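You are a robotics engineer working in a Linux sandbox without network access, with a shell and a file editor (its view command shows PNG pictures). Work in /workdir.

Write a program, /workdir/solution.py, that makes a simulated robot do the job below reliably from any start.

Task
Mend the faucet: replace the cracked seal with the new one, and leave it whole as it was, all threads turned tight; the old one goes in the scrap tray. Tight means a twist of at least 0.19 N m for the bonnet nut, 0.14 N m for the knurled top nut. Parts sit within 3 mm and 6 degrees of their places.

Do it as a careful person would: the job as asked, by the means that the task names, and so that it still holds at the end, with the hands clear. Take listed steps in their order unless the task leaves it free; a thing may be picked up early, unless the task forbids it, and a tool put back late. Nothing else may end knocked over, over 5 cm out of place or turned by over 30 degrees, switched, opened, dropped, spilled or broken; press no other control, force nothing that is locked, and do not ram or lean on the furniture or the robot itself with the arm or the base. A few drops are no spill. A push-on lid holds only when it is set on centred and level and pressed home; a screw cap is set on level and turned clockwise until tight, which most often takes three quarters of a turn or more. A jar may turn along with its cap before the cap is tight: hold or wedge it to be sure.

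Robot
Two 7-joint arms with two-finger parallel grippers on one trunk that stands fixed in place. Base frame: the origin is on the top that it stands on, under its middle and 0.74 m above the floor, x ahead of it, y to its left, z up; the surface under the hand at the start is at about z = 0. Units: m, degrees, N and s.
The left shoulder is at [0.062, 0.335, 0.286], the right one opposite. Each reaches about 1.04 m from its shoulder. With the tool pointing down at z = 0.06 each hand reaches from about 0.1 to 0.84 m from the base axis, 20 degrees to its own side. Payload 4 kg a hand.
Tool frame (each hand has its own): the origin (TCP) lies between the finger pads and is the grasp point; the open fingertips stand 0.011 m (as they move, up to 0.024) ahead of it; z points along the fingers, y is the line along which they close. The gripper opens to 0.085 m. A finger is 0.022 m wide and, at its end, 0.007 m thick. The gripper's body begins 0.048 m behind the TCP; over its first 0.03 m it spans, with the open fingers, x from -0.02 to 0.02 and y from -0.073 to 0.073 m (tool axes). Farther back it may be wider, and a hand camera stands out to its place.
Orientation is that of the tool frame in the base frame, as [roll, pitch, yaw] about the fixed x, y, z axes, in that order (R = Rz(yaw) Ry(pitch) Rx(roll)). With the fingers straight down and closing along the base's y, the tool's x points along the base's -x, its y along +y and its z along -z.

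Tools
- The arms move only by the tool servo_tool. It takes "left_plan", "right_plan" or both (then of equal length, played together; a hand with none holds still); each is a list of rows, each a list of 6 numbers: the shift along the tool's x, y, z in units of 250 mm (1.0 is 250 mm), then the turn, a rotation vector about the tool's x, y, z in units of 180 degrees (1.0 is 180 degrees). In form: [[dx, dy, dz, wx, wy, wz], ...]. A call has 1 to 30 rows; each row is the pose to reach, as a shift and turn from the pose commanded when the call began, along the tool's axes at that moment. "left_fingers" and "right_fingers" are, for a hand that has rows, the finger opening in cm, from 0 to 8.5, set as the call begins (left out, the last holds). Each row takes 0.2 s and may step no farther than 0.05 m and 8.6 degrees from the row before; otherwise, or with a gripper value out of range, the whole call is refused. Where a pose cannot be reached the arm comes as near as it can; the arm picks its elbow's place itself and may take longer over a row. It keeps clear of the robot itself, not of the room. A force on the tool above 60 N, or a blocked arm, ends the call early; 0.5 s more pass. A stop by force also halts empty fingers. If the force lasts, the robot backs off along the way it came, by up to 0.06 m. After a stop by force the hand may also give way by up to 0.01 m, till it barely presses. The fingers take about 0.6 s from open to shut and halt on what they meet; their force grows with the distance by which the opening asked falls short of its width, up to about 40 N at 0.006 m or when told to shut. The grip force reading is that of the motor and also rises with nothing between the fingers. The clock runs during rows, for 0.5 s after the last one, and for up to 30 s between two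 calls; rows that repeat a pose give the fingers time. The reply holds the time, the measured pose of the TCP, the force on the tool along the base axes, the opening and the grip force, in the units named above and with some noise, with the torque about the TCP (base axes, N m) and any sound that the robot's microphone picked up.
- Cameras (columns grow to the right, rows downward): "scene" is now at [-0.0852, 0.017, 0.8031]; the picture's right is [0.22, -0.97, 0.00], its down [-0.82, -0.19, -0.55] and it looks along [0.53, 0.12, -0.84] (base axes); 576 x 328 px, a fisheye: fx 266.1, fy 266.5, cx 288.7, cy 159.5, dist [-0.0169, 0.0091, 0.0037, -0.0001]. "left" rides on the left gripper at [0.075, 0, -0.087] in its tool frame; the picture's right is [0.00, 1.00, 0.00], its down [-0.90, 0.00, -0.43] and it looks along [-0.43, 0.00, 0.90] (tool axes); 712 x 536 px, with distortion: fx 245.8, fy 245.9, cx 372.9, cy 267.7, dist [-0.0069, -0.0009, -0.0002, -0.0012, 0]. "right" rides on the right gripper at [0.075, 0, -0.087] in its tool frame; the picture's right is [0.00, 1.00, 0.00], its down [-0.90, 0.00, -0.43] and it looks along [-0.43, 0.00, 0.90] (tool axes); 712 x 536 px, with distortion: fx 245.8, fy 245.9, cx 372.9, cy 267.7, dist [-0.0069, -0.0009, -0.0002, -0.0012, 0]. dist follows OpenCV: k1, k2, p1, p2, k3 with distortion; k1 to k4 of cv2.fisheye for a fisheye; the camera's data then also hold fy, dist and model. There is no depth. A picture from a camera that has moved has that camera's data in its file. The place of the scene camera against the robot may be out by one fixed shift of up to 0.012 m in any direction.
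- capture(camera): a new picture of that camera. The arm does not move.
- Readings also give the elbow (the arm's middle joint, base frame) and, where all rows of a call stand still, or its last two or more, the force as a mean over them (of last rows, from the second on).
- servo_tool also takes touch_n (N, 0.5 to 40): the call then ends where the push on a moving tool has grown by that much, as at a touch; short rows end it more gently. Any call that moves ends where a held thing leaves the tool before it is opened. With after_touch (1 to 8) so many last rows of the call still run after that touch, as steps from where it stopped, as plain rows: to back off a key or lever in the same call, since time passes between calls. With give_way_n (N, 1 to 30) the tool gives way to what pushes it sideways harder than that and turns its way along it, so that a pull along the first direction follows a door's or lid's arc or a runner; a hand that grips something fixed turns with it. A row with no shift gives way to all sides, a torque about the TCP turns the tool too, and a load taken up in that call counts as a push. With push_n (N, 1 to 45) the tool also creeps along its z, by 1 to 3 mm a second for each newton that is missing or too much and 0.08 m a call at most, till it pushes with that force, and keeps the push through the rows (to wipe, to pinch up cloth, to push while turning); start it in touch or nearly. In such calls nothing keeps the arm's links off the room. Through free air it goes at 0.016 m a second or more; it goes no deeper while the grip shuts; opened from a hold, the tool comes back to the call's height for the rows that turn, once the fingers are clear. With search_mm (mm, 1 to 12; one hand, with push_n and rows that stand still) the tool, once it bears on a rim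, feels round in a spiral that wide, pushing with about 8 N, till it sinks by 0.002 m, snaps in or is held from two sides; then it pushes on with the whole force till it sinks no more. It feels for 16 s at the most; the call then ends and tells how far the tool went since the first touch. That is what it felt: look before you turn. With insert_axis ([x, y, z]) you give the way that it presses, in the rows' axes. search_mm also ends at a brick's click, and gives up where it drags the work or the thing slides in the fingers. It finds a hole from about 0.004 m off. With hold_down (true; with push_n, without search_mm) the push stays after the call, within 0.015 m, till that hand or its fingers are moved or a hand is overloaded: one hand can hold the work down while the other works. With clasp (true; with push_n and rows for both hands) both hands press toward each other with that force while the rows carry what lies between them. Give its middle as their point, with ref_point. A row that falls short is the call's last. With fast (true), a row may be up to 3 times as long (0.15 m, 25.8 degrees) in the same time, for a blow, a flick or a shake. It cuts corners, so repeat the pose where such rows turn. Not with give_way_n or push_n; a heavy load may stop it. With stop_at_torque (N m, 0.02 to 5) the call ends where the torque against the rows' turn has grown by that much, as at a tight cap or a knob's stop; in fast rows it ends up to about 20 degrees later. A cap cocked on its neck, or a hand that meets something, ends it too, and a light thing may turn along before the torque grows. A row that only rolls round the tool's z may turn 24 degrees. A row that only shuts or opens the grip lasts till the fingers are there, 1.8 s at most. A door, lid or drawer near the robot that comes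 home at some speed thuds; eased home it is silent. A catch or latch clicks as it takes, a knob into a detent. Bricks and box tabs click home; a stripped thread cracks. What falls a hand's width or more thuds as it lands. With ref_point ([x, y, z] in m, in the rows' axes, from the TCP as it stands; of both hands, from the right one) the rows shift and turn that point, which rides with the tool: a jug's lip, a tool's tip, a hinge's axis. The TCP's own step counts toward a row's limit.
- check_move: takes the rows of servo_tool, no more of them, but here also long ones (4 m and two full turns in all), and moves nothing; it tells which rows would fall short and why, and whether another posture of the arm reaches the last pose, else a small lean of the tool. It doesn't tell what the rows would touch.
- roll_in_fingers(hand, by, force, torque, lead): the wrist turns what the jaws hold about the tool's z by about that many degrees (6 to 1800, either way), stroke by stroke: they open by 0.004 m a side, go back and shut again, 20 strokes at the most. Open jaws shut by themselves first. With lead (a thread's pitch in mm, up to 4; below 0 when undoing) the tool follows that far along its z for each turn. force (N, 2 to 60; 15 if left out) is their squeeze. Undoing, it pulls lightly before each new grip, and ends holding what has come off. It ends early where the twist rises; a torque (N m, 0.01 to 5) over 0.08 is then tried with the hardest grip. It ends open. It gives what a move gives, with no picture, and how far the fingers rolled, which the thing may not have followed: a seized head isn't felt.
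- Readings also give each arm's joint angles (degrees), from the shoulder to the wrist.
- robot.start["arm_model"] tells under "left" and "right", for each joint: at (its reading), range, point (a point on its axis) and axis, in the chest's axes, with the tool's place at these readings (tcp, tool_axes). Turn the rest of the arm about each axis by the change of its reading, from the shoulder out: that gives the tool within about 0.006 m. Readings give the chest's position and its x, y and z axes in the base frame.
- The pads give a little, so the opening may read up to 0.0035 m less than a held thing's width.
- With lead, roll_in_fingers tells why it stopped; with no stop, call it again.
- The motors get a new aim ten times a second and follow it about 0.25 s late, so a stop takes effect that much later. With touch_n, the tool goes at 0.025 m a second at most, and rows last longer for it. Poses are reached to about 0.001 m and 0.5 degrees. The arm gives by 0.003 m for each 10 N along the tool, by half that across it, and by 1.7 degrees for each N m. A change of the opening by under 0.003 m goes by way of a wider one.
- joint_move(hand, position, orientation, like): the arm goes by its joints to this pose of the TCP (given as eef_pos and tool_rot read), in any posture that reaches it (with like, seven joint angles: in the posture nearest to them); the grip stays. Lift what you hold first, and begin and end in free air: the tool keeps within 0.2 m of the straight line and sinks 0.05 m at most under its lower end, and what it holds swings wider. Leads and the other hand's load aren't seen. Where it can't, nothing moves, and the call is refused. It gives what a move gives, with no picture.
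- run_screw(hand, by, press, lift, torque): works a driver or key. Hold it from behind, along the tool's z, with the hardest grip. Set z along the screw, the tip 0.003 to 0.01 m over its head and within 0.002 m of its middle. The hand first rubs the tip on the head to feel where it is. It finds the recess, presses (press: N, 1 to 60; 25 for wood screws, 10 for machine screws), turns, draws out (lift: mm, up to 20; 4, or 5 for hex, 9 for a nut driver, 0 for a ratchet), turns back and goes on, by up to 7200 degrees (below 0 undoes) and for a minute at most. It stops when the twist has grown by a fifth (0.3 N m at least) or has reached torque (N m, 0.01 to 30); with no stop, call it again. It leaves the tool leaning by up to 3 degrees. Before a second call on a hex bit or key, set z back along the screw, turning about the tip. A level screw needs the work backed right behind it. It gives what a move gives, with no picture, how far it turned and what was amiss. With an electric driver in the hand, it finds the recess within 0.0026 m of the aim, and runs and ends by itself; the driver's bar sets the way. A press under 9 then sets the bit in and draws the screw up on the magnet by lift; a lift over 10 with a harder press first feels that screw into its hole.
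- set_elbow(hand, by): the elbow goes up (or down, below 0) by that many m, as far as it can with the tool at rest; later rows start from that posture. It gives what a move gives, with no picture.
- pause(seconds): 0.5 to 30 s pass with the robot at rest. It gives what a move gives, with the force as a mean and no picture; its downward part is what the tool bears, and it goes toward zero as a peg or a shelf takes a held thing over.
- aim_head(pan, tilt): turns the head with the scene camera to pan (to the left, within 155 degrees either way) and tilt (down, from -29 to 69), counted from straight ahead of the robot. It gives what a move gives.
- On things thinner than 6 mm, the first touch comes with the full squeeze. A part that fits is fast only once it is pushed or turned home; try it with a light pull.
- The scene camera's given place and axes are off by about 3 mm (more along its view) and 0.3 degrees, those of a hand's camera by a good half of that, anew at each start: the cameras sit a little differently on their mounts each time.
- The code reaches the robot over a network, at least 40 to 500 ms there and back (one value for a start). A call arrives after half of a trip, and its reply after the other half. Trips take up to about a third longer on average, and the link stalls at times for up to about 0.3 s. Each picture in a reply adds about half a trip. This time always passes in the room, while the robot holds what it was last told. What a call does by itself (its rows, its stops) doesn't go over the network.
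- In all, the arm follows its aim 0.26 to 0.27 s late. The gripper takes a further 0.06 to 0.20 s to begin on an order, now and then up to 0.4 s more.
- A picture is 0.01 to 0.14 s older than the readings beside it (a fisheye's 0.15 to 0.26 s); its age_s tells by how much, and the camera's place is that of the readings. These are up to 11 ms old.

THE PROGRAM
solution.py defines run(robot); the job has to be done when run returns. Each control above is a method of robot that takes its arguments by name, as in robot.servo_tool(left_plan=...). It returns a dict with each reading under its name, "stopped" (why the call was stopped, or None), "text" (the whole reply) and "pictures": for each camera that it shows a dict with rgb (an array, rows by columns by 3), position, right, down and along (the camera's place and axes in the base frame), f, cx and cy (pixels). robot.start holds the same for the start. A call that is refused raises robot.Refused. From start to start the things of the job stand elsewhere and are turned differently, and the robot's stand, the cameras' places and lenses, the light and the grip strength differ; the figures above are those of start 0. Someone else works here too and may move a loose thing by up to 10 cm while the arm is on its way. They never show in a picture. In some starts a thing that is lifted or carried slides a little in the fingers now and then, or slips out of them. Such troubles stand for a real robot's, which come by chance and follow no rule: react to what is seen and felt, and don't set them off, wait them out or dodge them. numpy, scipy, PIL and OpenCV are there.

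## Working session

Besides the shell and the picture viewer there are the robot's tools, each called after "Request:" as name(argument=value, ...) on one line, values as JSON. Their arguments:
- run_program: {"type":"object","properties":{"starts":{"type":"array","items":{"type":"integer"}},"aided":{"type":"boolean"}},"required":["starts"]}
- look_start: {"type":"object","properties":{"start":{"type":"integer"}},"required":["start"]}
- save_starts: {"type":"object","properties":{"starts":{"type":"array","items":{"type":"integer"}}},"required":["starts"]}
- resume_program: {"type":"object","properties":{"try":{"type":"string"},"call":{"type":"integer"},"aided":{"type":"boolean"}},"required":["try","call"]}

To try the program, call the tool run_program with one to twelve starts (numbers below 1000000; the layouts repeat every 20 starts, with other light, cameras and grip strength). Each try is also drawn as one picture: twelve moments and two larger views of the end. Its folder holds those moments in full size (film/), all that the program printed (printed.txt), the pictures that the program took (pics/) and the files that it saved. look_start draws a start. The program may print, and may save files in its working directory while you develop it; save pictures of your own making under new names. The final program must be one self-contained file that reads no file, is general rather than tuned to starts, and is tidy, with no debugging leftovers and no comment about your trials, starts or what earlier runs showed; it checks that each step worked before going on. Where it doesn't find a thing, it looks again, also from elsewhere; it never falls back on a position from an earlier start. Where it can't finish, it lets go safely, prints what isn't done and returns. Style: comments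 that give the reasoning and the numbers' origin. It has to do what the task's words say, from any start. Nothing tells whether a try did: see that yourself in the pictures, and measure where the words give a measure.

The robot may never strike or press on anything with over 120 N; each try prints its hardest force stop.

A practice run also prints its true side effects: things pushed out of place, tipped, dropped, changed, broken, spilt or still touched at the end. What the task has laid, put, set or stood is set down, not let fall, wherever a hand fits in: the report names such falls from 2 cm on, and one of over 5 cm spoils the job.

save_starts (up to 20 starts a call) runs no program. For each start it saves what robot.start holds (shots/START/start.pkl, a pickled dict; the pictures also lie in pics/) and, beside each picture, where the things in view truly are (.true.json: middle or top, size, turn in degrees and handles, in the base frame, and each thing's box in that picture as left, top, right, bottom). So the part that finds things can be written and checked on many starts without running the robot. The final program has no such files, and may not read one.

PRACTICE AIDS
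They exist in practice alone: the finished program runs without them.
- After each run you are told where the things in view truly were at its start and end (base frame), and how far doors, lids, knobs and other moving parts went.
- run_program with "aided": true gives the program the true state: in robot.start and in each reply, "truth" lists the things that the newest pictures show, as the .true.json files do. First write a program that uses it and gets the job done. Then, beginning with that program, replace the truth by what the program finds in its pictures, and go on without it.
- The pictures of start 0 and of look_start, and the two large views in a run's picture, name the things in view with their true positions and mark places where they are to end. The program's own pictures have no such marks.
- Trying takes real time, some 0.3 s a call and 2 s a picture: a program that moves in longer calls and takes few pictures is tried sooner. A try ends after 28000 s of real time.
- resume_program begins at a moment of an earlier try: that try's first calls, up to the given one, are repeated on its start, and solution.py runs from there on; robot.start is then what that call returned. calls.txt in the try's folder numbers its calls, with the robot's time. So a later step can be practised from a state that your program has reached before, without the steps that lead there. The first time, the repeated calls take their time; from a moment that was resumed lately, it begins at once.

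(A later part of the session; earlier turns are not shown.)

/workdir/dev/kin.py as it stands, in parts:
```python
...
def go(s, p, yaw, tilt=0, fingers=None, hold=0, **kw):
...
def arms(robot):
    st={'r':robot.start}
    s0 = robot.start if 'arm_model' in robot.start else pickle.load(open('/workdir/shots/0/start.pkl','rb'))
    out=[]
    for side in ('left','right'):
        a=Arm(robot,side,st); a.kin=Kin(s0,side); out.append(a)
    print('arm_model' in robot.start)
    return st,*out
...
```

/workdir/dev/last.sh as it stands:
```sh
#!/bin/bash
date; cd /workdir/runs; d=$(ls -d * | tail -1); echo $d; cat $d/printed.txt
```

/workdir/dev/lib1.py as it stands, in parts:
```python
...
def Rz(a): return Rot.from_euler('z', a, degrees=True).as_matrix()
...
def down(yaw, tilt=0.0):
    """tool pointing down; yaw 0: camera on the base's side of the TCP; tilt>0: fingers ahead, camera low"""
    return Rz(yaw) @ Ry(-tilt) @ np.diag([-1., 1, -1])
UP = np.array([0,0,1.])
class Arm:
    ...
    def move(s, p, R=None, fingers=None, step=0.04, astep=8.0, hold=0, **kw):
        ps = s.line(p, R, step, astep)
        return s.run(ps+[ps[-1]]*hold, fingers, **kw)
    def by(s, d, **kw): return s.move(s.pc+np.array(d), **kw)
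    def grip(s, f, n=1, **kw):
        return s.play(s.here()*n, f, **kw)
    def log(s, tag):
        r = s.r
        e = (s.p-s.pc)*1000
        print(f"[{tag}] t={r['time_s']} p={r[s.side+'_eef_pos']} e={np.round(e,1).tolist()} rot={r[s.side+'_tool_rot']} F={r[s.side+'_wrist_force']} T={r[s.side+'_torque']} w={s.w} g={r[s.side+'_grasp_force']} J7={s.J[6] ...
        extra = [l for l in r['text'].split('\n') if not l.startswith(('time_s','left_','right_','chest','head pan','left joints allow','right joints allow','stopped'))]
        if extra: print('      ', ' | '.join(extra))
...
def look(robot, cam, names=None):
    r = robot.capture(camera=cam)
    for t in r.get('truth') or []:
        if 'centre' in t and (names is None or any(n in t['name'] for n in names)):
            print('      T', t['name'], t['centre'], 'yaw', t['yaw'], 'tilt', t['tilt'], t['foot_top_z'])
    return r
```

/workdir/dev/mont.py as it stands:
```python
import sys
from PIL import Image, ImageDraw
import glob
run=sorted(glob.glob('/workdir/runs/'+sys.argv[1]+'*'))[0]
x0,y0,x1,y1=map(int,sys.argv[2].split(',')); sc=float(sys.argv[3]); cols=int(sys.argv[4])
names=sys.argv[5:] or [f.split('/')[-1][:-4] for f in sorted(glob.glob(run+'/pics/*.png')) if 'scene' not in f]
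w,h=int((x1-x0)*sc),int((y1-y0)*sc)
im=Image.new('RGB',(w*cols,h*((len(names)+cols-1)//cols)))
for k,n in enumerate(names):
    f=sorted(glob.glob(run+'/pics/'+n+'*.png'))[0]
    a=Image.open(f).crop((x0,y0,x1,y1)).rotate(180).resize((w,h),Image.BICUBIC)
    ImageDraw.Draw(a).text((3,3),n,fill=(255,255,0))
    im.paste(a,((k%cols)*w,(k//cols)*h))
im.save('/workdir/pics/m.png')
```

Request:
resume_program(try="005_start0", call=83, aided=true)

```text
start 0: the program ran to its end; ended at 316 s after 49 calls; force stops 0; side effects: none; picture: runs/006_start0/film.png
truly, at the start (base frame, m): new seal middle [0.381, 0.265, 0.005], turned 137.0 degrees; swivel spout middle [0.431, 0.06, 0.055], turned -180.0 degrees; glide ring middle [0.499, 0.06, 0.059], turned -180.0 degrees; dome trim middle [0.5, 0.06, 0.094], turned -180.0 degrees; faucet lever middle [0.5, 0.03, 0.111], turned -180.0 degrees; bonnet nut middle [0.5, 0.06, 0.079], turned -180.0 degrees; knurled top nut middle [0.5, 0.06, 0.129], turned -180.0 degrees; cracked seal middle [0.5, 0.06, 0.014], turned -180.0 degrees; scrap tray top [0.77, 0.06, 0.004], turned -180.0 degrees; faucet leaflet middle [0.591, -0.294, 0.133], turned -161.0 degrees
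truly, at the end (base frame, m): new seal middle [0.381, 0.265, 0.005], turned 137.0 degrees; swivel spout middle [0.431, 0.06, 0.053], turned -180.0 degrees; glide ring middle [0.499, 0.06, 0.059], turned -180.0 degrees; dome trim middle [0.619, 0.28, 0.009], turned 180.0 degrees; faucet lever middle [0.462, 0.158, 0.008], turned 179.0 degrees; bonnet nut middle [0.7, 0.22, 0.014], turned -31.0 degrees; knurled top nut middle [0.621, 0.2, 0.009], turned 13.0 degrees; cracked seal middle [0.5, 0.06, 0.014], turned -180.0 degrees; scrap tray top [0.77, 0.06, 0.004], turned -180.0 degrees; scrap tray middle [0.77, 0.06, 0.013], turned -180.0 degrees; faucet leaflet middle [0.591, -0.294, 0.133], turned -161.0 degrees
179.8, 0.2, 136.0] F=[0.0, 0.5, 0.3] T=[0.03, -0.02, 0.02] w=0.063 g=0.1 J7=143.2
[undo2] t=240.4 p=[0.5002, 0.0594, 0.0934] e=[0.2, -0.6, -2.3] rot=[-180.0, 0.2, 105.5] F=[-2.2, 2.6, -7.9] T=[-0.04, -0.14, -0.01] w=0.0484 g=38.9 J7=-93.2
      T bonnet nut [0.5, 0.06, 0.083] yaw 89.0 tilt 0 [0.069, 0.097]
[back] t=247.5 p=[0.5008, 0.0602, 0.0943] e=[0.8, 0.2, 1.2] rot=[-179.7, -0.1, 136.2] F=[-0.2, 0.6, -0.4] T=[-0.02, 0.01, 0.01] w=0.0629 g=0.1 J7=144.2
[undo3] t=253.8 p=[0.5001, 0.0595, 0.0956] e=[0.1, -0.5, -1.5] rot=[180.0, 0.2, 105.5] F=[-3.2, 2.0, -6.1] T=[-0.05, -0.15, -0.02] w=0.0483 g=39.0 J7=-95.6
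[back] t=261.3 p=[0.499, 0.0593, 0.0961] e=[-1.0, -0.7, 1.6] rot=[-179.5, 0.1, 136.4] F=[-0.5, -0.3, -0.6] T=[-0.04, 0.01, 0.04] w=0.0614 g=0.1 J7=146.1
[undo4] t=267.9 p=[0.5, 0.0605, 0.0978] e=[0.0, 0.5, -0.7] rot=[-180.0, 0.1, 105.4] F=[1.3, 2.6, -2.7] T=[-0.08, -0.23, -0.03] w=0.0486 g=39.6 J7=-97.3
      T bonnet nut [0.5, 0.06, 0.086] yaw 30.0 tilt 0 [0.071, 0.1]
[back] t=274.6 p=[0.501, 0.0606, 0.0977] e=[1.0, 0.6, 1.9] rot=[-179.5, 0.1, 136.2] F=[0.7, -0.6, 0.1] T=[0.02, 0.02, -0.01] w=0.0628 g=0.0 J7=142.9
[undo5] t=280.9 p=[0.4998, 0.0603, 0.0989] e=[-0.2, 0.3, -0.9] rot=[180.0, -0.1, 105.4] F=[0.4, 2.9, -3.5] T=[-0.02, -0.16, 0.01] w=0.0485 g=39.7 J7=-92.0
[back] t=287.6 p=[0.5007, 0.0598, 0.0987] e=[0.7, -0.2, 1.5] rot=[-179.6, -0.1, 135.9] F=[-0.2, 0.1, -0.1] T=[-0.03, -0.01, 0.0] w=0.0616 g=0.0 J7=144.7
[undo6] t=294.2 p=[0.4996, 0.0593, 0.1022] e=[-0.4, -0.7, 1.0] rot=[-179.8, 0.1, 105.0] F=[0.1, 0.3, -0.8] T=[0.01, -0.01, 0.01] w=0.0483 g=39.4 J7=-95.6
      T bonnet nut [0.499, 0.06, 0.09] yaw -31.0 tilt 0 [0.076, 0.105]
[lift] t=297.2 p=[0.4998, 0.0594, 0.1723] e=[-0.2, -0.6, 1.1] rot=[-179.8, 0.1, 105.0] F=[0.1, 0.2, -1.7] T=[-0.02, 0.02, -0.03] w=0.0483 g=39.3 J7=-99.8
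      T glide ring [0.499, 0.06, 0.059] yaw -180.0 tilt 2 [0.053, 0.066]
      T bonnet nut [0.5, 0.06, 0.16] yaw -31.0 tilt 0 [0.146, 0.175]
[put] t=303.9 p=[0.7003, 0.2196, 0.026] e=[0.0, 0.0, 0.0] rot=[-179.9, 0.1, 105.0] F=[-0.7, -0.6, 0.7] T=[-0.01, 0.0, 0.01] w=0.0483 g=39.7 J7=-88.0 STOP=stopped in row 3 (left hand): the force on the tool changed by as much as was asked; the commanded pose now lies on the row's line, as far along as the tool got
      T bonnet nut [0.7, 0.22, 0.014] yaw -31.0 tilt 0 [0.0, 0.029]
[end] t=315.6 p=[0.4994, 0.1099, 0.1506] e=[-0.6, -0.1, 0.6] rot=[-179.9, 38.2, 90.4] F=[-0.1, 0.3, 0.6] T=[-0.01, 0.0, -0.01] w=0.0853 g=0.1 J7=-41.9
```

```bash
/workdir/dev/last.sh | head -20; ls /workdir/runs/006*/pics | grep png
```

```text
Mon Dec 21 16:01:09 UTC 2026
006_start0
True
[a] t=177.7 p=[0.5001, 0.0603, 0.1747] e=[0.1, 0.3, -0.3] rot=[-179.7, 0.2, 105.0] F=[1.0, -0.4, -0.3] T=[0.0, -0.01, -0.01] w=0.0647 g=0.1 J7=-91.3
[a] t=181.0 p=[0.5001, 0.0599, 0.1086] e=[0.1, -0.1, -0.4] rot=[-179.7, 0.2, 105.2] F=[0.5, 0.2, -0.7] T=[-0.01, 0.01, -0.04] w=0.0647 g=0.0 J7=-88.6
[dome shut] t=183.0 p=[0.4999, 0.0598, 0.1084] e=[-0.1, -0.2, -0.6] rot=[-179.7, 0.2, 105.2] F=[0.3, 0.5, 0.4] T=[0.0, 0.03, -0.01] w=0.0463 g=39.8 J7=-88.6
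      T dome trim [0.5, 0.06, 0.094] yaw -180.0 tilt 0 [0.086, 0.103]
[dome up] t=184.9 p=[0.4996, 0.0601, 0.1137] e=[-0.4, 0.1, -0.3] rot=[-179.7, 0.2, 105.2] F=[0.0, 0.6, -0.1] T=[0.02, 0.01, 0.06] w=0.0463 g=39.4 J7=-88.8
[dome up] t=187.0 p=[0.4995, 0.0601, 0.1643] e=[-0.5, 0.1, 0.3] rot=[-179.7, 0.2, 105.2] F=[0.0, -0.6, 0.0] T=[0.02, 0.01, -0.02] w=0.0463 g=40.2 J7=-91.1
      T dome trim [0.499, 0.06, 0.15] yaw -180.0 tilt 0 [0.142, 0.159]
[put] t=193.1 p=[0.619, 0.28, 0.0226] e=[0.0, 0.0, 0.0] rot=[180.0, 0.2, 105.1] F=[-0.2, -0.3, 1.0] T=[-0.01, 0.03, -0.01] w=0.0463 g=39.5 J7=-65.7 STOP=stopped in row 3 (left hand): the force on the tool changed by as much as was asked; the commanded pose now lies on the row's line, as far along as the tool got
      T dome trim [0.619, 0.28, 0.009] yaw 180.0 tilt 0 [0.0, 0.017]
[wound] t=203.5 p=[0.5011, 0.0605, 0.166] e=[1.1, 0.5, 1.0] rot=[-179.6, -0.1, 135.8] F=[0.8, -1.1, -1.3] T=[0.0, 0.0, -0.02] w=0.0624 g=0.0 J7=146.7
[at bonnet] t=207.2 p=[0.4992, 0.0593, 0.0896] e=[-0.8, -0.7, 0.6] rot=[-179.8, -0.3, 136.0] F=[-0.4, 0.0, 0.2] T=[0.03, -0.01, -0.03] w=0.0624 g=0.1 J7=143.1
[undo0] t=213.6 p=[0.5002, 0.0595, 0.0912] e=[0.2, -0.5, -1.8] rot=[-180.0, 0.3, 105.5] F=[-3.3, 2.8, -5.0] T=[0.1, -0.09, 0.0] w=0.0483 g=39.5 J7=-93.4
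      T bonnet nut [0.5, 0.06, 0.08] yaw 150.0 tilt 0 [0.066, 0.094]
[back] t=220.7 p=[0.5007, 0.0597, 0.0902] e=[0.7, -0.3, -0.2] rot=[-179.5, 0.1, 136.0] F=[0.0, -0.8, -0.5] T=[0.03, 0.01, -0.01] w=0.0627 g=0.1 J7=146.6
[undo1] t=227.1 p=[0.5003, 0.0595, 0.092] e=[0.3, -0.5, -2.4] rot=[179.9, 0.3, 105.2] F=[-0.7, 2.0, -9.3] T=[0.05, -0.17, 0.01] w=0.0485 g=39.6 J7=-94.5
[back] t=233.8 p=[0.501, 0.06, 0.0921] e=[1.0, 0.0, 0.4] rot=[-179.8, 0.2, 136.0] F=[0.0, 0.5, 0.3] T=[0.03, -0.02, 0.02] w=0.063 g=0.1 J7=143.2
[undo2] t=240.4 p=[0.5002, 0.0594, 0.0934] e=[0.2, -0.6, -2.3] rot=[-180.0, 0.2, 105.5] F=[-2.2, 2.6, -7.9] T=[-0.04, -0.14, -0.01] w=0.0484 g=38.9 J7=-93.2
116_left.png
119_left.png
128_left.png
133_left.png
140_left.png
147_left.png
153_left.png
156_left.png
164_left.png
166_left.png
169_left.png
```

```bash
cd /workdir; python3 dev/mont.py 006 252,180,492,420 2.2 3 119 128 156 164 166 169
```

```text
(no output)
```

View /workdir/pics/m.png

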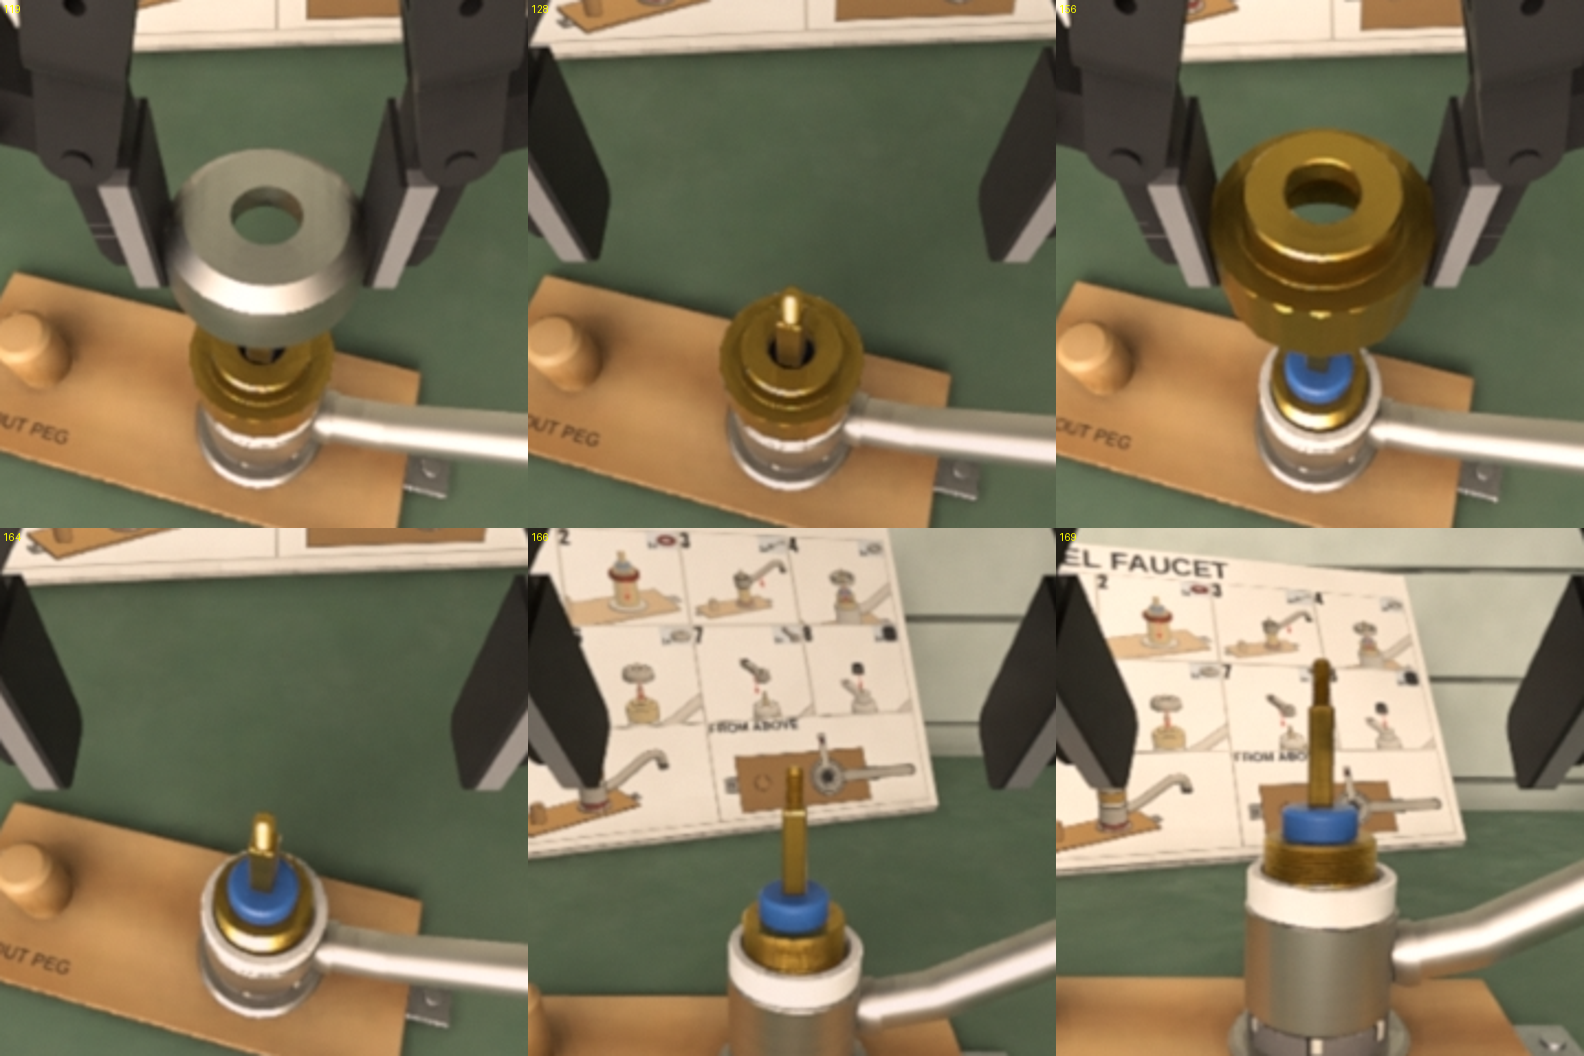

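```bash
cd /workdir/dev && tail -1 ../runs/006_start0/calls.txt; cat > cam.py <<'EOF'
import numpy as np, cv2, json, glob
from PIL import Image
def load(path):
    c=json.load(open(path[:-4]+'.json')); c={k:(np.array(v) if isinstance(v,list) else v) for k,v in c.items()}
    c['rgb']=np.array(Image.open(path).convert('RGB')); return c
def pic(run,n): return load(sorted(glob.glob(f'/workdir/runs/{run}*/pics/{n}*.png'))[0])
def project(c,P):
    d=np.asarray(P,float)-c['position']
    z=d@c['along']; x=d@c['right']/z; y=d@c['down']/z
    k=c['dist']
    if c['model']=='fisheye':
        r=np.hypot(x,y)+1e-12; t=np.arctan(r); s=t*(1+k[0]*t**2+k[1]*t**4+k[2]*t**6+k[3]*t**8)/r
        x,y=x*s,y*s
    else:
        r2=x*x+y*y; s=1+k[0]*r2+k[1]*r2**2+k[4]*r2**3
        x,y=x*s+2*k[2]*x*y+k[3]*(r2+2*x*x), y*s+k[2]*(r2+2*y*y)+2*k[3]*x*y
    return np.stack([c['cx']+c['f']*x,c['cy']+c['fy']*y],-1)
def rect(c,o,u,v,ur,vr,res):
    a=np.arange(ur[0],ur[1],res); b=np.arange(vr[1],vr[0],-res)
    P=np.array(o)+a[None,:,None]*np.array(u)+b[:,None,None]*np.array(v)
    uv=project(c,P).astype(np.float32)
    im=cv2.remap(c['rgb'],uv[...,0],uv[...,1],cv2.INTER_CUBIC)
    for t in np.arange(np.ceil(ur[0]*100),ur[1]*100):
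        x=int(round((t/100-ur[0])/res)); im[::4,x:x+1]=(0,255,255); cv2.putText(im,f'{int(t*10)}',(x+1,10),0,0.35,(255,255,0))
    for t in np.arange(np.ceil(vr[0]*100),vr[1]*100):
        y=int(round((vr[1]-t/100)/res)); im[y:y+1,::4]=(0,255,255); cv2.putText(im,f'{int(t*10)}',(0,y-1),0,0.35,(255,255,0))
    return im
EOF
python3 -c "
from cam import *
a=rect(pic('002','029'),[0.5,0.06,0],[-1,0,0],[0,0,1],(-0.16,0.18),(-0.005,0.12),0.0002)
b=rect(pic('006','169'),[0.5,0.06,0],[-1,0,0],[0,0,1],(-0.16,0.18),(-0.005,0.14),0.0002)
Image.fromarray(np.vstack([a,b])).save('../pics/a.png')
a=rect(pic('002','022'),[0.5,0.06,0.006],[-1,0,0],[0,-1,0],(-0.19,0.12),(-0.06,0.06),0.0002)
b=rect(pic('002','027'),[0.5,0.06,0.006],[-1,0,0],[0,-1,0],(-0.19,0.12),(-0.06,0.06),0.0002)
Image.fromarray(np.vstack([a,b])).save('../pics/b.png')
"
```

```text
132 315.6 s servo_tool
```

View /workdir/pics/a.png

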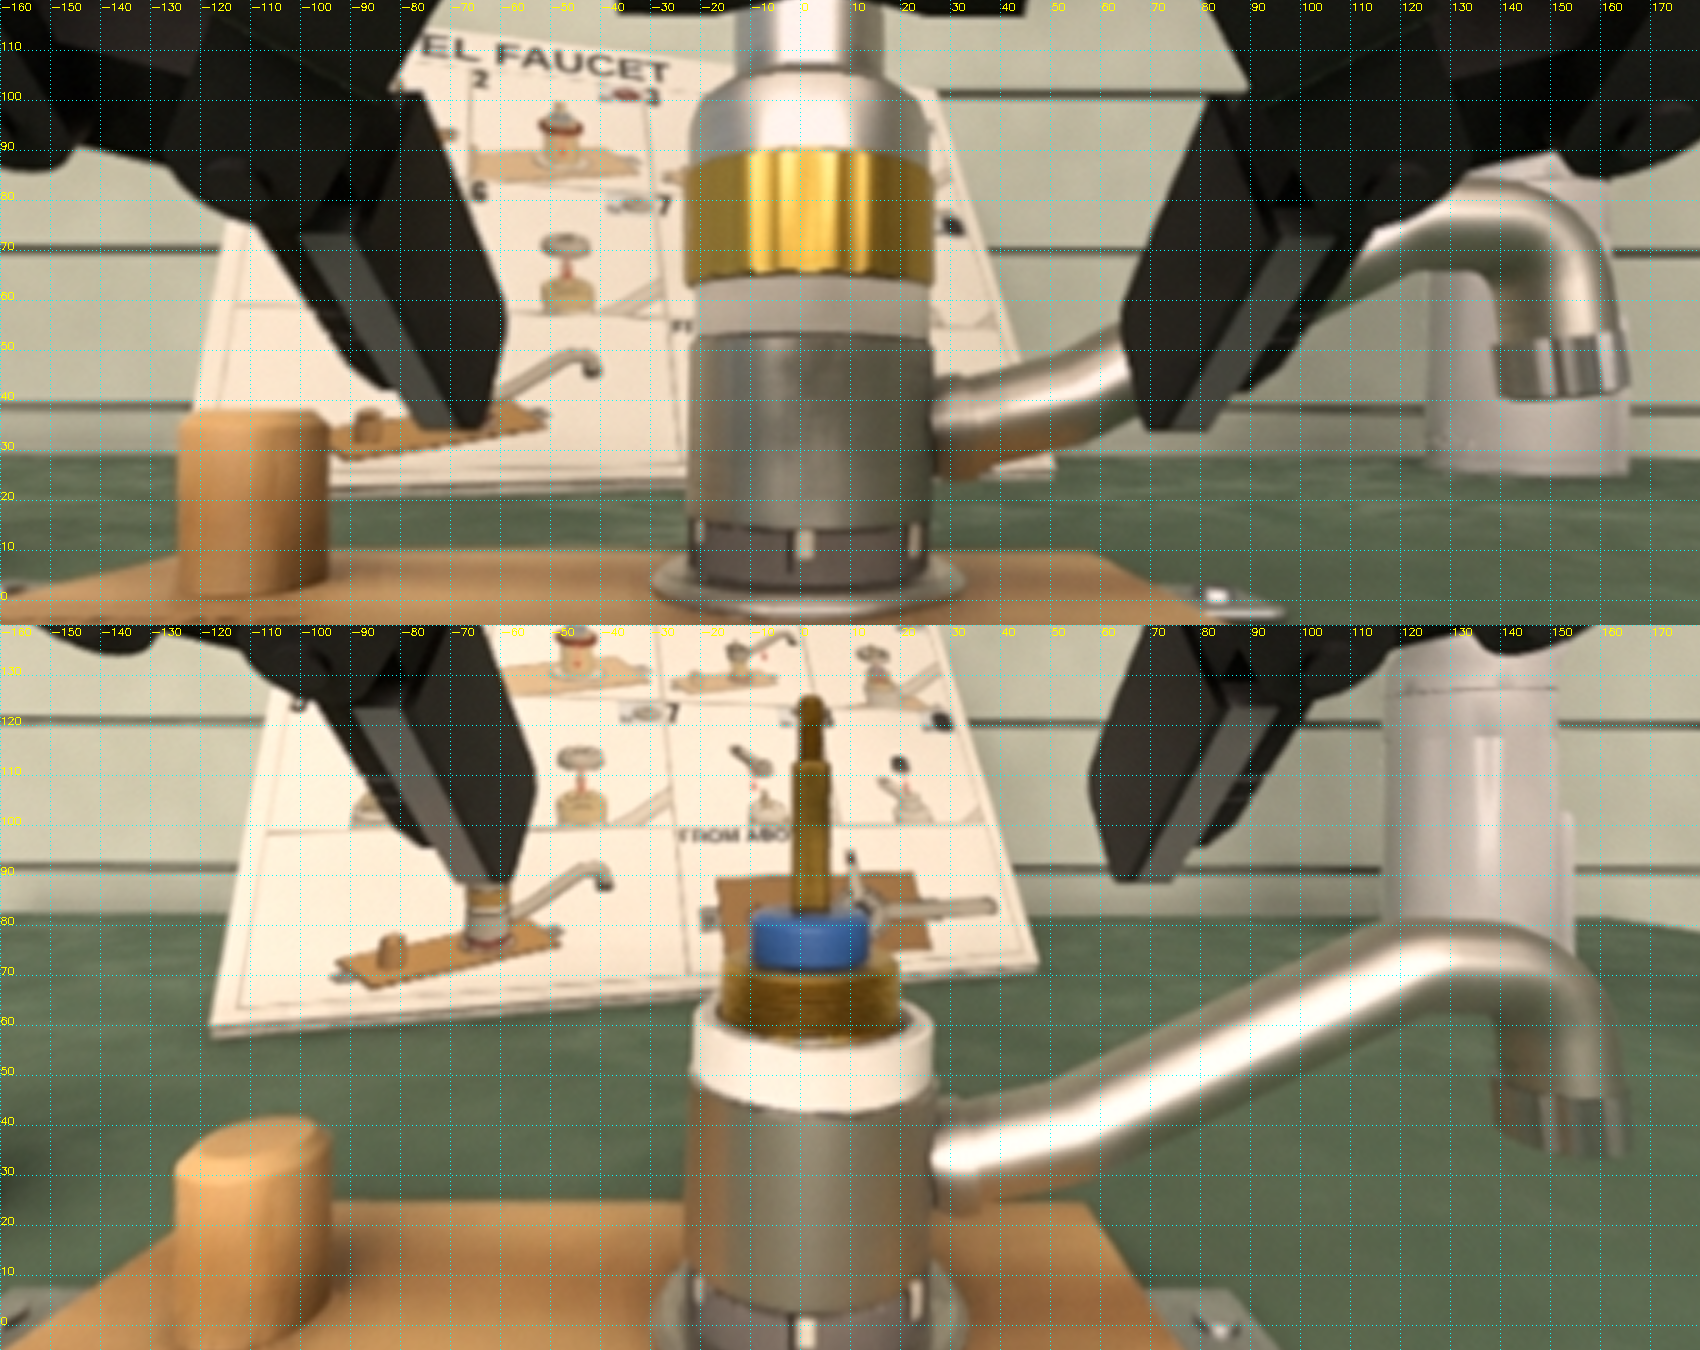

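View /workdir/pics/b.png

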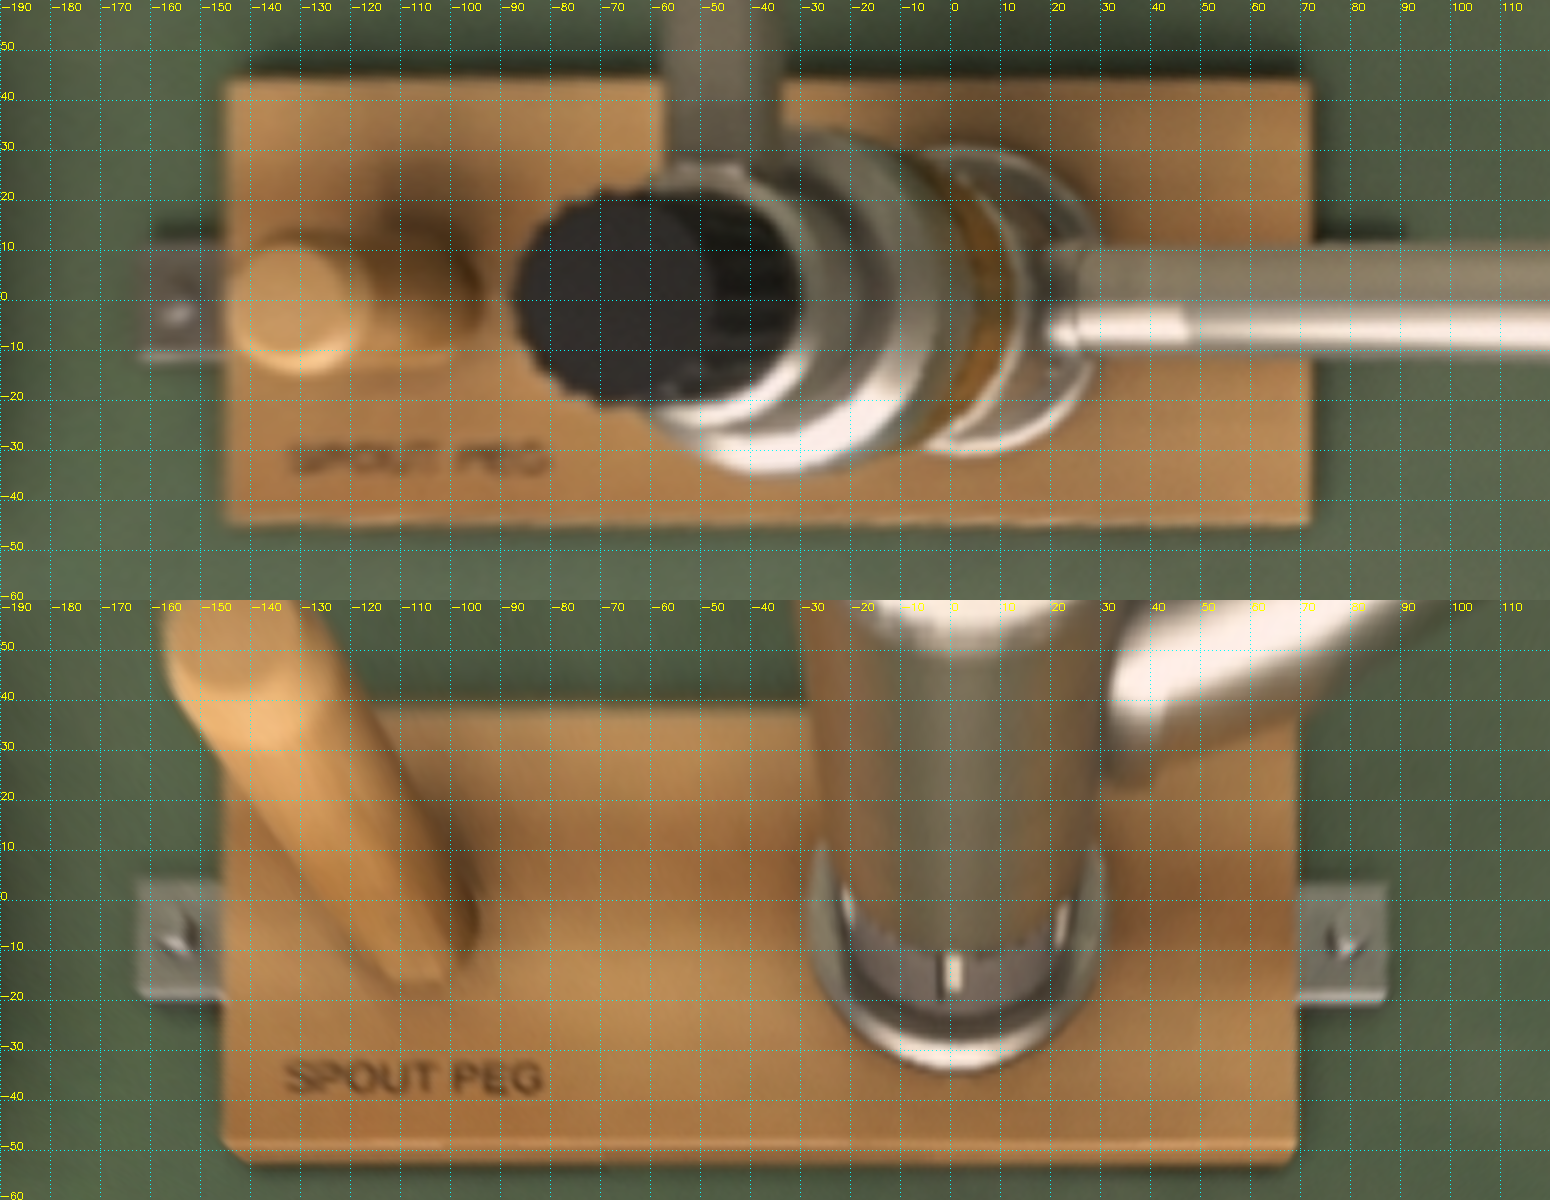

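```bash
cd /workdir/dev && cat >> kin.py <<'EOF'
def tip(w): return 0.011+np.sqrt(0.0571**2-(w/2-0.005)**2)-0.0431
def corner(yaw,tilt,w):
    """TCP minus lowest pad corner"""
    R=down(yaw,tilt)
    return -(R@np.array([0.011 if tilt>0 else 0,0,tip(w)]))
EOF
cat > e6.py <<'EOF'
A=np.array([0.5,0.06,0])
def run(robot):
    st,L,Rr=arms(robot)
    th=38; yaw=-90
    c=corner(yaw,th,0.048); print(c)
    L.go(A+c+0.10*UP+[0,0.04,0],yaw,th,fingers=6.4)
    L.go(A+c+0.075*UP,yaw,th); L.log('a')
    L.move(A+c+0.056*UP,touch_n=3); L.log('at ring'); look(robot,'left',['ring'])
    L.grip(0,2); L.log('ring shut'); look(robot,'left',['ring'])
    L.by([0,0,0.025],step=0.005,hold=2); L.log('ring up');look(robot,'left',['ring'])
    L.by([0,0,0.065],step=0.02,hold=2); L.log('ring up');look(robot,'left',['ring'])
    P=np.array([0.76,0.30,0])
    L.go(P+c+0.14*UP,yaw,th); L.move(P+c+0.01*UP); L.move(P+c-0.004*UP,touch_n=3,step=0.004); L.log('put'); look(robot,'left',['ring'])
    L.grip(6.4); L.by([0,0,0.16])
    # spout by its tube
    G=A+[-0.052,0,0.041-0.010+tip(0.018)]
    L.go(G+0.12*UP,0,0,fingers=4.0); L.log('over'); L.move(G+0.02*UP); L.move(G,touch_n=3); L.log('at tube'); look(robot,'left',['spout'])
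    L.grip(0,2); L.log('tube shut'); look(robot,'left',['spout'])
    L.by([0,0,0.02],step=0.004,hold=2); L.log('up'); look(robot,'left',['spout'])
    L.by([0,0,0.04],step=0.008,hold=2); L.log('up'); 
    L.by([0,0,0.07],step=0.02,hold=2); L.log('up'); look(robot,'left',['spout','crack'])
    peg=A+[0.11,0,0]; a=-120
    G2=peg+Rz(a)@(G-A)
    L.go(G2+0.13*UP,a,0); L.log('over peg')
    L.move(G2+0.03*UP); look(robot,'left',['spout'])
    L.move(G2-0.02*UP,touch_n=4); L.log('on peg'); look(robot,'left',['spout'])
    L.grip(4.0); look(robot,'left',['spout']); L.by([0,0,0.14])
    L.go(A+c+0.10*UP+[0,0.04,0],yaw,th,fingers=6.4);look(robot,'left',['spout','crack'])
    L.move(A+c+0.03*UP); L.log('a')
    L.move(A+c+0.005*UP,touch_n=3); L.log('at seal'); L.by([0,0,0.001]); look(robot,'left',['crack'])
    L.grip(0,2); L.log('seal shut'); look(robot,'left',['crack'])
    L.by([0,0,0.02],step=0.005,hold=2); L.log('seal up');look(robot,'left',['crack'])
    L.by([0,0,0.05],step=0.01,hold=2); L.log('seal up')
    L.by([0,0,0.065],step=0.02,hold=2); L.log('seal up');look(robot,'left',['crack'])
EOF
cat lib1.py kin.py e6.py > ../solution.py
```

```text
(no output)
```

Request:
resume_program(try="006_start0", call=132, aided=true)

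```text
start 0: the program ran to its end; ended at 377 s after 48 calls; force stops 0; side effects: wf worn is still touched; picture: runs/007_start0/film.png
truly, at the start (base frame, m): new seal middle [0.381, 0.265, 0.005], turned 137.0 degrees; swivel spout middle [0.431, 0.06, 0.055], turned -180.0 degrees; glide ring middle [0.499, 0.06, 0.059], turned -180.0 degrees; dome trim middle [0.5, 0.06, 0.094], turned -180.0 degrees; faucet lever middle [0.5, 0.03, 0.111], turned -180.0 degrees; bonnet nut middle [0.5, 0.06, 0.079], turned -180.0 degrees; knurled top nut middle [0.5, 0.06, 0.129], turned -180.0 degrees; cracked seal middle [0.5, 0.06, 0.014], turned -180.0 degrees; scrap tray top [0.77, 0.06, 0.004], turned -180.0 degrees; faucet leaflet middle [0.591, -0.294, 0.133], turned -161.0 degrees
truly, at the end (base frame, m): new seal middle [0.381, 0.265, 0.005], turned 137.0 degrees; swivel spout middle [0.647, 0.121, 0.035], turned 60.0 degrees; glide ring middle [0.761, 0.299, 0.006], turned -178.0 degrees; dome trim middle [0.619, 0.28, 0.009], turned 180.0 degrees; faucet lever middle [0.462, 0.158, 0.008], turned 179.0 degrees; bonnet nut middle [0.699, 0.22, 0.014], turned -31.0 degrees; knurled top nut middle [0.621, 0.2, 0.009], turned 13.0 degrees; cracked seal middle [0.5, 0.06, 0.147], turned -179.0 degrees; scrap tray top [0.77, 0.06, 0.004], turned -180.0 degrees; scrap tray middle [0.77, 0.06, 0.013], turned -180.0 degrees; faucet leaflet middle [0.591, -0.294, 0.133], turned -161.0 degrees
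76, 0.0594, 0.1146] e=[-0.4, -0.6, -1.3] rot=[179.9, 0.4, -179.9] F=[0.8, -0.1, -2.3] T=[0.02, -0.04, 0.01] w=0.0188 g=39.5 J7=-164.2
[up] t=350.6 p=[0.4486, 0.0595, 0.1845] e=[0.6, -0.5, -1.4] rot=[179.9, 0.4, -179.9] F=[0.0, 0.4, -1.2] T=[0.01, -0.01, -0.03] w=0.0188 g=40.0 J7=-168.4
      T swivel spout [0.431, 0.059, 0.183] yaw -179.0 tilt 2 [0.143, 0.223]
      T cracked seal [0.5, 0.06, 0.014] yaw -179.0 tilt 0 [0.009, 0.019]
[over peg] t=354.6 p=[0.6354, 0.1041, 0.1858] e=[-0.6, -0.9, -0.1] rot=[179.8, -0.3, 60.2] F=[-0.7, -0.3, -1.4] T=[0.01, 0.01, -0.03] w=0.0188 g=39.6 J7=-59.9
      T swivel spout [0.645, 0.119, 0.084] yaw 61.0 tilt 2 [0.045, 0.123]
[on peg] t=359.1 p=[0.6362, 0.1042, 0.0408] e=[0.0, 0.0, 0.0] rot=[179.9, -0.2, 60.2] F=[-1.0, -0.3, -2.1] T=[-0.05, 0.04, 0.01] w=0.0188 g=40.2 J7=-55.1 STOP=stopped in row 2 (left hand): the force on the tool changed by as much as was asked; the commanded pose now lies on the row's line, as far along as the tool got
      T swivel spout [0.645, 0.119, 0.039] yaw 60.0 tilt 3 [-0.002, 0.08]
      T swivel spout [0.647, 0.121, 0.035] yaw 60.0 tilt 8 [-0.014, 0.084]
      T swivel spout [0.647, 0.121, 0.035] yaw 60.0 tilt 8 [-0.014, 0.084]
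      T cracked seal [0.5, 0.06, 0.014] yaw -179.0 tilt 0 [0.009, 0.019]
[a] t=365.9 p=[0.5001, 0.0655, 0.0527] e=[0.1, 0.8, -1.2] rot=[180.0, 38.0, 89.7] F=[-0.3, -0.2, -0.6] T=[0.02, 0.01, -0.01] w=0.064 g=0.1 J7=-34.4
[at seal] t=367.6 p=[0.5005, 0.0658, 0.0286] e=[0.5, 1.1, -0.3] rot=[180.0, 38.0, 89.7] F=[0.3, 0.1, 0.3] T=[-0.01, 0.02, 0.01] w=0.064 g=0.1 J7=-31.4
      T cracked seal [0.5, 0.06, 0.014] yaw -179.0 tilt 0 [0.009, 0.019]
[seal shut] t=370.3 p=[0.5005, 0.0672, 0.0328] e=[0.5, 2.5, 2.9] rot=[-180.0, 38.1, 89.7] F=[-0.8, 2.5, 6.4] T=[0.03, 0.07, -0.08] w=0.0479 g=38.0 J7=-31.7
      T cracked seal [0.501, 0.06, 0.014] yaw -179.0 tilt 0 [0.009, 0.019]
[seal up] t=372.4 p=[0.5001, 0.0663, 0.0496] e=[0.1, 1.6, -0.3] rot=[-180.0, 37.9, 89.7] F=[-1.1, 1.3, -1.8] T=[0.04, 0.01, -0.01] w=0.0479 g=38.2 J7=-34.0
      T cracked seal [0.5, 0.06, 0.031] yaw -179.0 tilt 0 [0.026, 0.036]
[seal up] t=374.7 p=[0.5004, 0.0655, 0.0999] e=[0.4, 0.8, -0.0] rot=[179.9, 38.1, 89.7] F=[-0.5, 0.2, -0.3] T=[-0.01, -0.02, 0.03] w=0.0479 g=37.7 J7=-40.5
[seal up] t=376.6 p=[0.5004, 0.0664, 0.1651] e=[0.4, 1.7, 0.2] rot=[179.9, 38.1, 89.7] F=[0.4, 0.3, 0.0] T=[0.03, -0.01, -0.01] w=0.0479 g=37.9 J7=-49.5
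      T cracked seal [0.5, 0.06, 0.147] yaw -179.0 tilt 2 [0.141, 0.153]
```

```bash
/workdir/dev/last.sh | head -30; ls /workdir/runs/007*/pics | grep png | xargs
```

```text
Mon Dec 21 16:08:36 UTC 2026
007_start0
True
[-1.04808621e-18  4.72016068e-03  2.39084919e-02]
[a] t=316.9 p=[0.4996, 0.0648, 0.0992] e=[-0.4, 0.1, 0.3] rot=[179.7, 38.0, 89.5] F=[0.5, 0.2, -0.5] T=[0.0, 0.01, -0.04] w=0.0643 g=0.0 J7=-39.1
[at ring] t=319.1 p=[0.5003, 0.0653, 0.0809] e=[0.3, 0.6, 1.0] rot=[179.6, 38.1, 89.5] F=[-0.1, 0.4, -0.3] T=[-0.02, 0.0, 0.01] w=0.0643 g=0.1 J7=-36.6
      T glide ring [0.5, 0.06, 0.059] yaw -178.0 tilt 2 [0.053, 0.066]
[ring shut] t=321.4 p=[0.5003, 0.0654, 0.081] e=[0.3, 0.7, 1.1] rot=[179.6, 38.1, 89.5] F=[-0.2, 0.0, 0.8] T=[0.01, 0.01, 0.01] w=0.0476 g=39.4 J7=-36.6
      T glide ring [0.5, 0.06, 0.06] yaw -178.0 tilt 2 [0.053, 0.066]
[ring up] t=323.6 p=[0.5004, 0.0654, 0.1059] e=[0.4, 0.7, 1.0] rot=[179.6, 38.1, 89.5] F=[-0.1, 0.7, -0.6] T=[-0.03, 0.0, -0.03] w=0.0476 g=40.0 J7=-39.8
      T glide ring [0.501, 0.06, 0.085] yaw -178.0 tilt 2 [0.078, 0.091]
[ring up] t=325.7 p=[0.5001, 0.0652, 0.1708] e=[0.1, 0.5, 0.9] rot=[179.6, 38.1, 89.5] F=[0.1, -0.5, 0.3] T=[-0.01, -0.03, 0.01] w=0.0476 g=39.4 J7=-48.5
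      T glide ring [0.5, 0.06, 0.15] yaw -178.0 tilt 2 [0.143, 0.156]
[put] t=331.9 p=[0.7612, 0.3047, 0.0274] e=[0.0, 0.0, 0.0] rot=[-179.9, 38.0, 89.8] F=[0.0, 0.6, 0.0] T=[-0.02, -0.03, 0.0] w=0.047 g=39.8 J7=-65.9 STOP=stopped in row 4 (left hand): the force on the tool changed by as much as was asked; the commanded pose now lies on the row's line, as far along as the tool got
      T glide ring [0.761, 0.299, 0.006] yaw -178.0 tilt 2 [0.0, 0.012]
[over] t=339.4 p=[0.4487, 0.0595, 0.1745] e=[0.7, -0.5, -1.4] rot=[180.0, 0.3, -179.9] F=[-0.3, -0.9, 1.3] T=[-0.02, 0.05, 0.01] w=0.0399 g=0.0 J7=-167.8
[at tube] t=342.2 p=[0.4489, 0.0591, 0.0547] e=[0.9, -0.9, -1.2] rot=[179.9, 0.3, -179.9] F=[-0.3, 0.0, -0.4] T=[0.0, 0.01, 0.03] w=0.0399 g=0.0 J7=-161.1
      T swivel spout [0.431, 0.06, 0.053] yaw -180.0 tilt 2 [0.013, 0.094]
[tube shut] t=343.9 p=[0.4487, 0.0594, 0.0548] e=[0.7, -0.6, -1.1] rot=[179.8, 0.4, -179.8] F=[-0.3, 1.4, -0.1] T=[0.07, -0.03, 0.04] w=0.0188 g=39.6 J7=-161.2
      T swivel spout [0.431, 0.059, 0.054] yaw -179.0 tilt 2 [0.013, 0.094]
[up] t=346.4 p=[0.4485, 0.0594, 0.0739] e=[0.5, -0.6, -2.0] rot=[179.9, 0.4, -179.9] F=[0.3, -0.7, -2.3] T=[-0.02, -0.06, 0.03] w=0.0188 g=40.1 J7=-162.2
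      T swivel spout [0.431, 0.059, 0.073] yaw -179.0 tilt 2 [0.033, 0.113]
[up] t=348.7 p=[0.4476, 0.0594, 0.1146] e=[-0.4, -0.6, -1.3] rot=[179.9, 0.4, -179.9] F=[0.8, -0.1, -2.3] T=[0.02, -0.04, 0.01] w=0.0188 g=39.5 J7=-164.2
[up] t=350.6 p=[0.4486, 0.0595, 0.1845] e=[0.6, -0.5, -1.4] rot=[179.9, 0.4, -179.9] F=[0.0, 0.4, -1.2] T=[0.01, -0.01, -0.03] w=0.0188 g=40.0 J7=-168.4
      T swivel spout [0.431, 0.059, 0.183] yaw -179.0 tilt 2 [0.143, 0.223]
      T cracked seal [0.5, 0.06, 0.014] yaw -179.0 tilt 0 [0.009, 0.019]
[over peg] t=354.6 p=[0.6354, 0.1041, 0.1858] e=[-0.6, -0.9, -0.1] rot=[179.8, -0.3, 60.2] F=[-0.7, -0.3, -1.4] T=[0.01, 0.01, -0.03] w=0.0188 g=39.6 J7=-59.9
      T swivel spout [0.645, 0.119, 0.084] yaw 61.0 tilt 2 [0.045, 0.123]
[on peg] t=359.1 p=[0.6362, 0.1042, 0.0408] e=[0.0, 0.0, 0.0] rot=[179.9, -0.2, 60.2] F=[-1.0, -0.3, -2.1] T=[-0.05, 0.04, 0.01] w=0.0188 g=40.2 J7=-55.1 STOP=stopped in row 2 (left hand): the force on the tool changed by as much as was asked; the commanded pose now lies on the row's line, as far along as the tool got
      T swivel spout [0.645, 0.119, 0.039] yaw 60.0 tilt 3 [-0.002, 0.08]
176_left.png 178_left.png 180_left.png 182_left.png 187_left.png 193_left.png 195_left.png 197_left.png 201_left.png 204_left.png 206_left.png 208_left.png 211_left.png 215_left.png 218_left.png 220_left.png 223_left.png
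```

```bash
cd /workdir; python3 dev/mont.py 007 232,170,512,430 1.5 4 178 182 187 195 201 204 208 211 215 218 220 223
```

```text
(no output)
```

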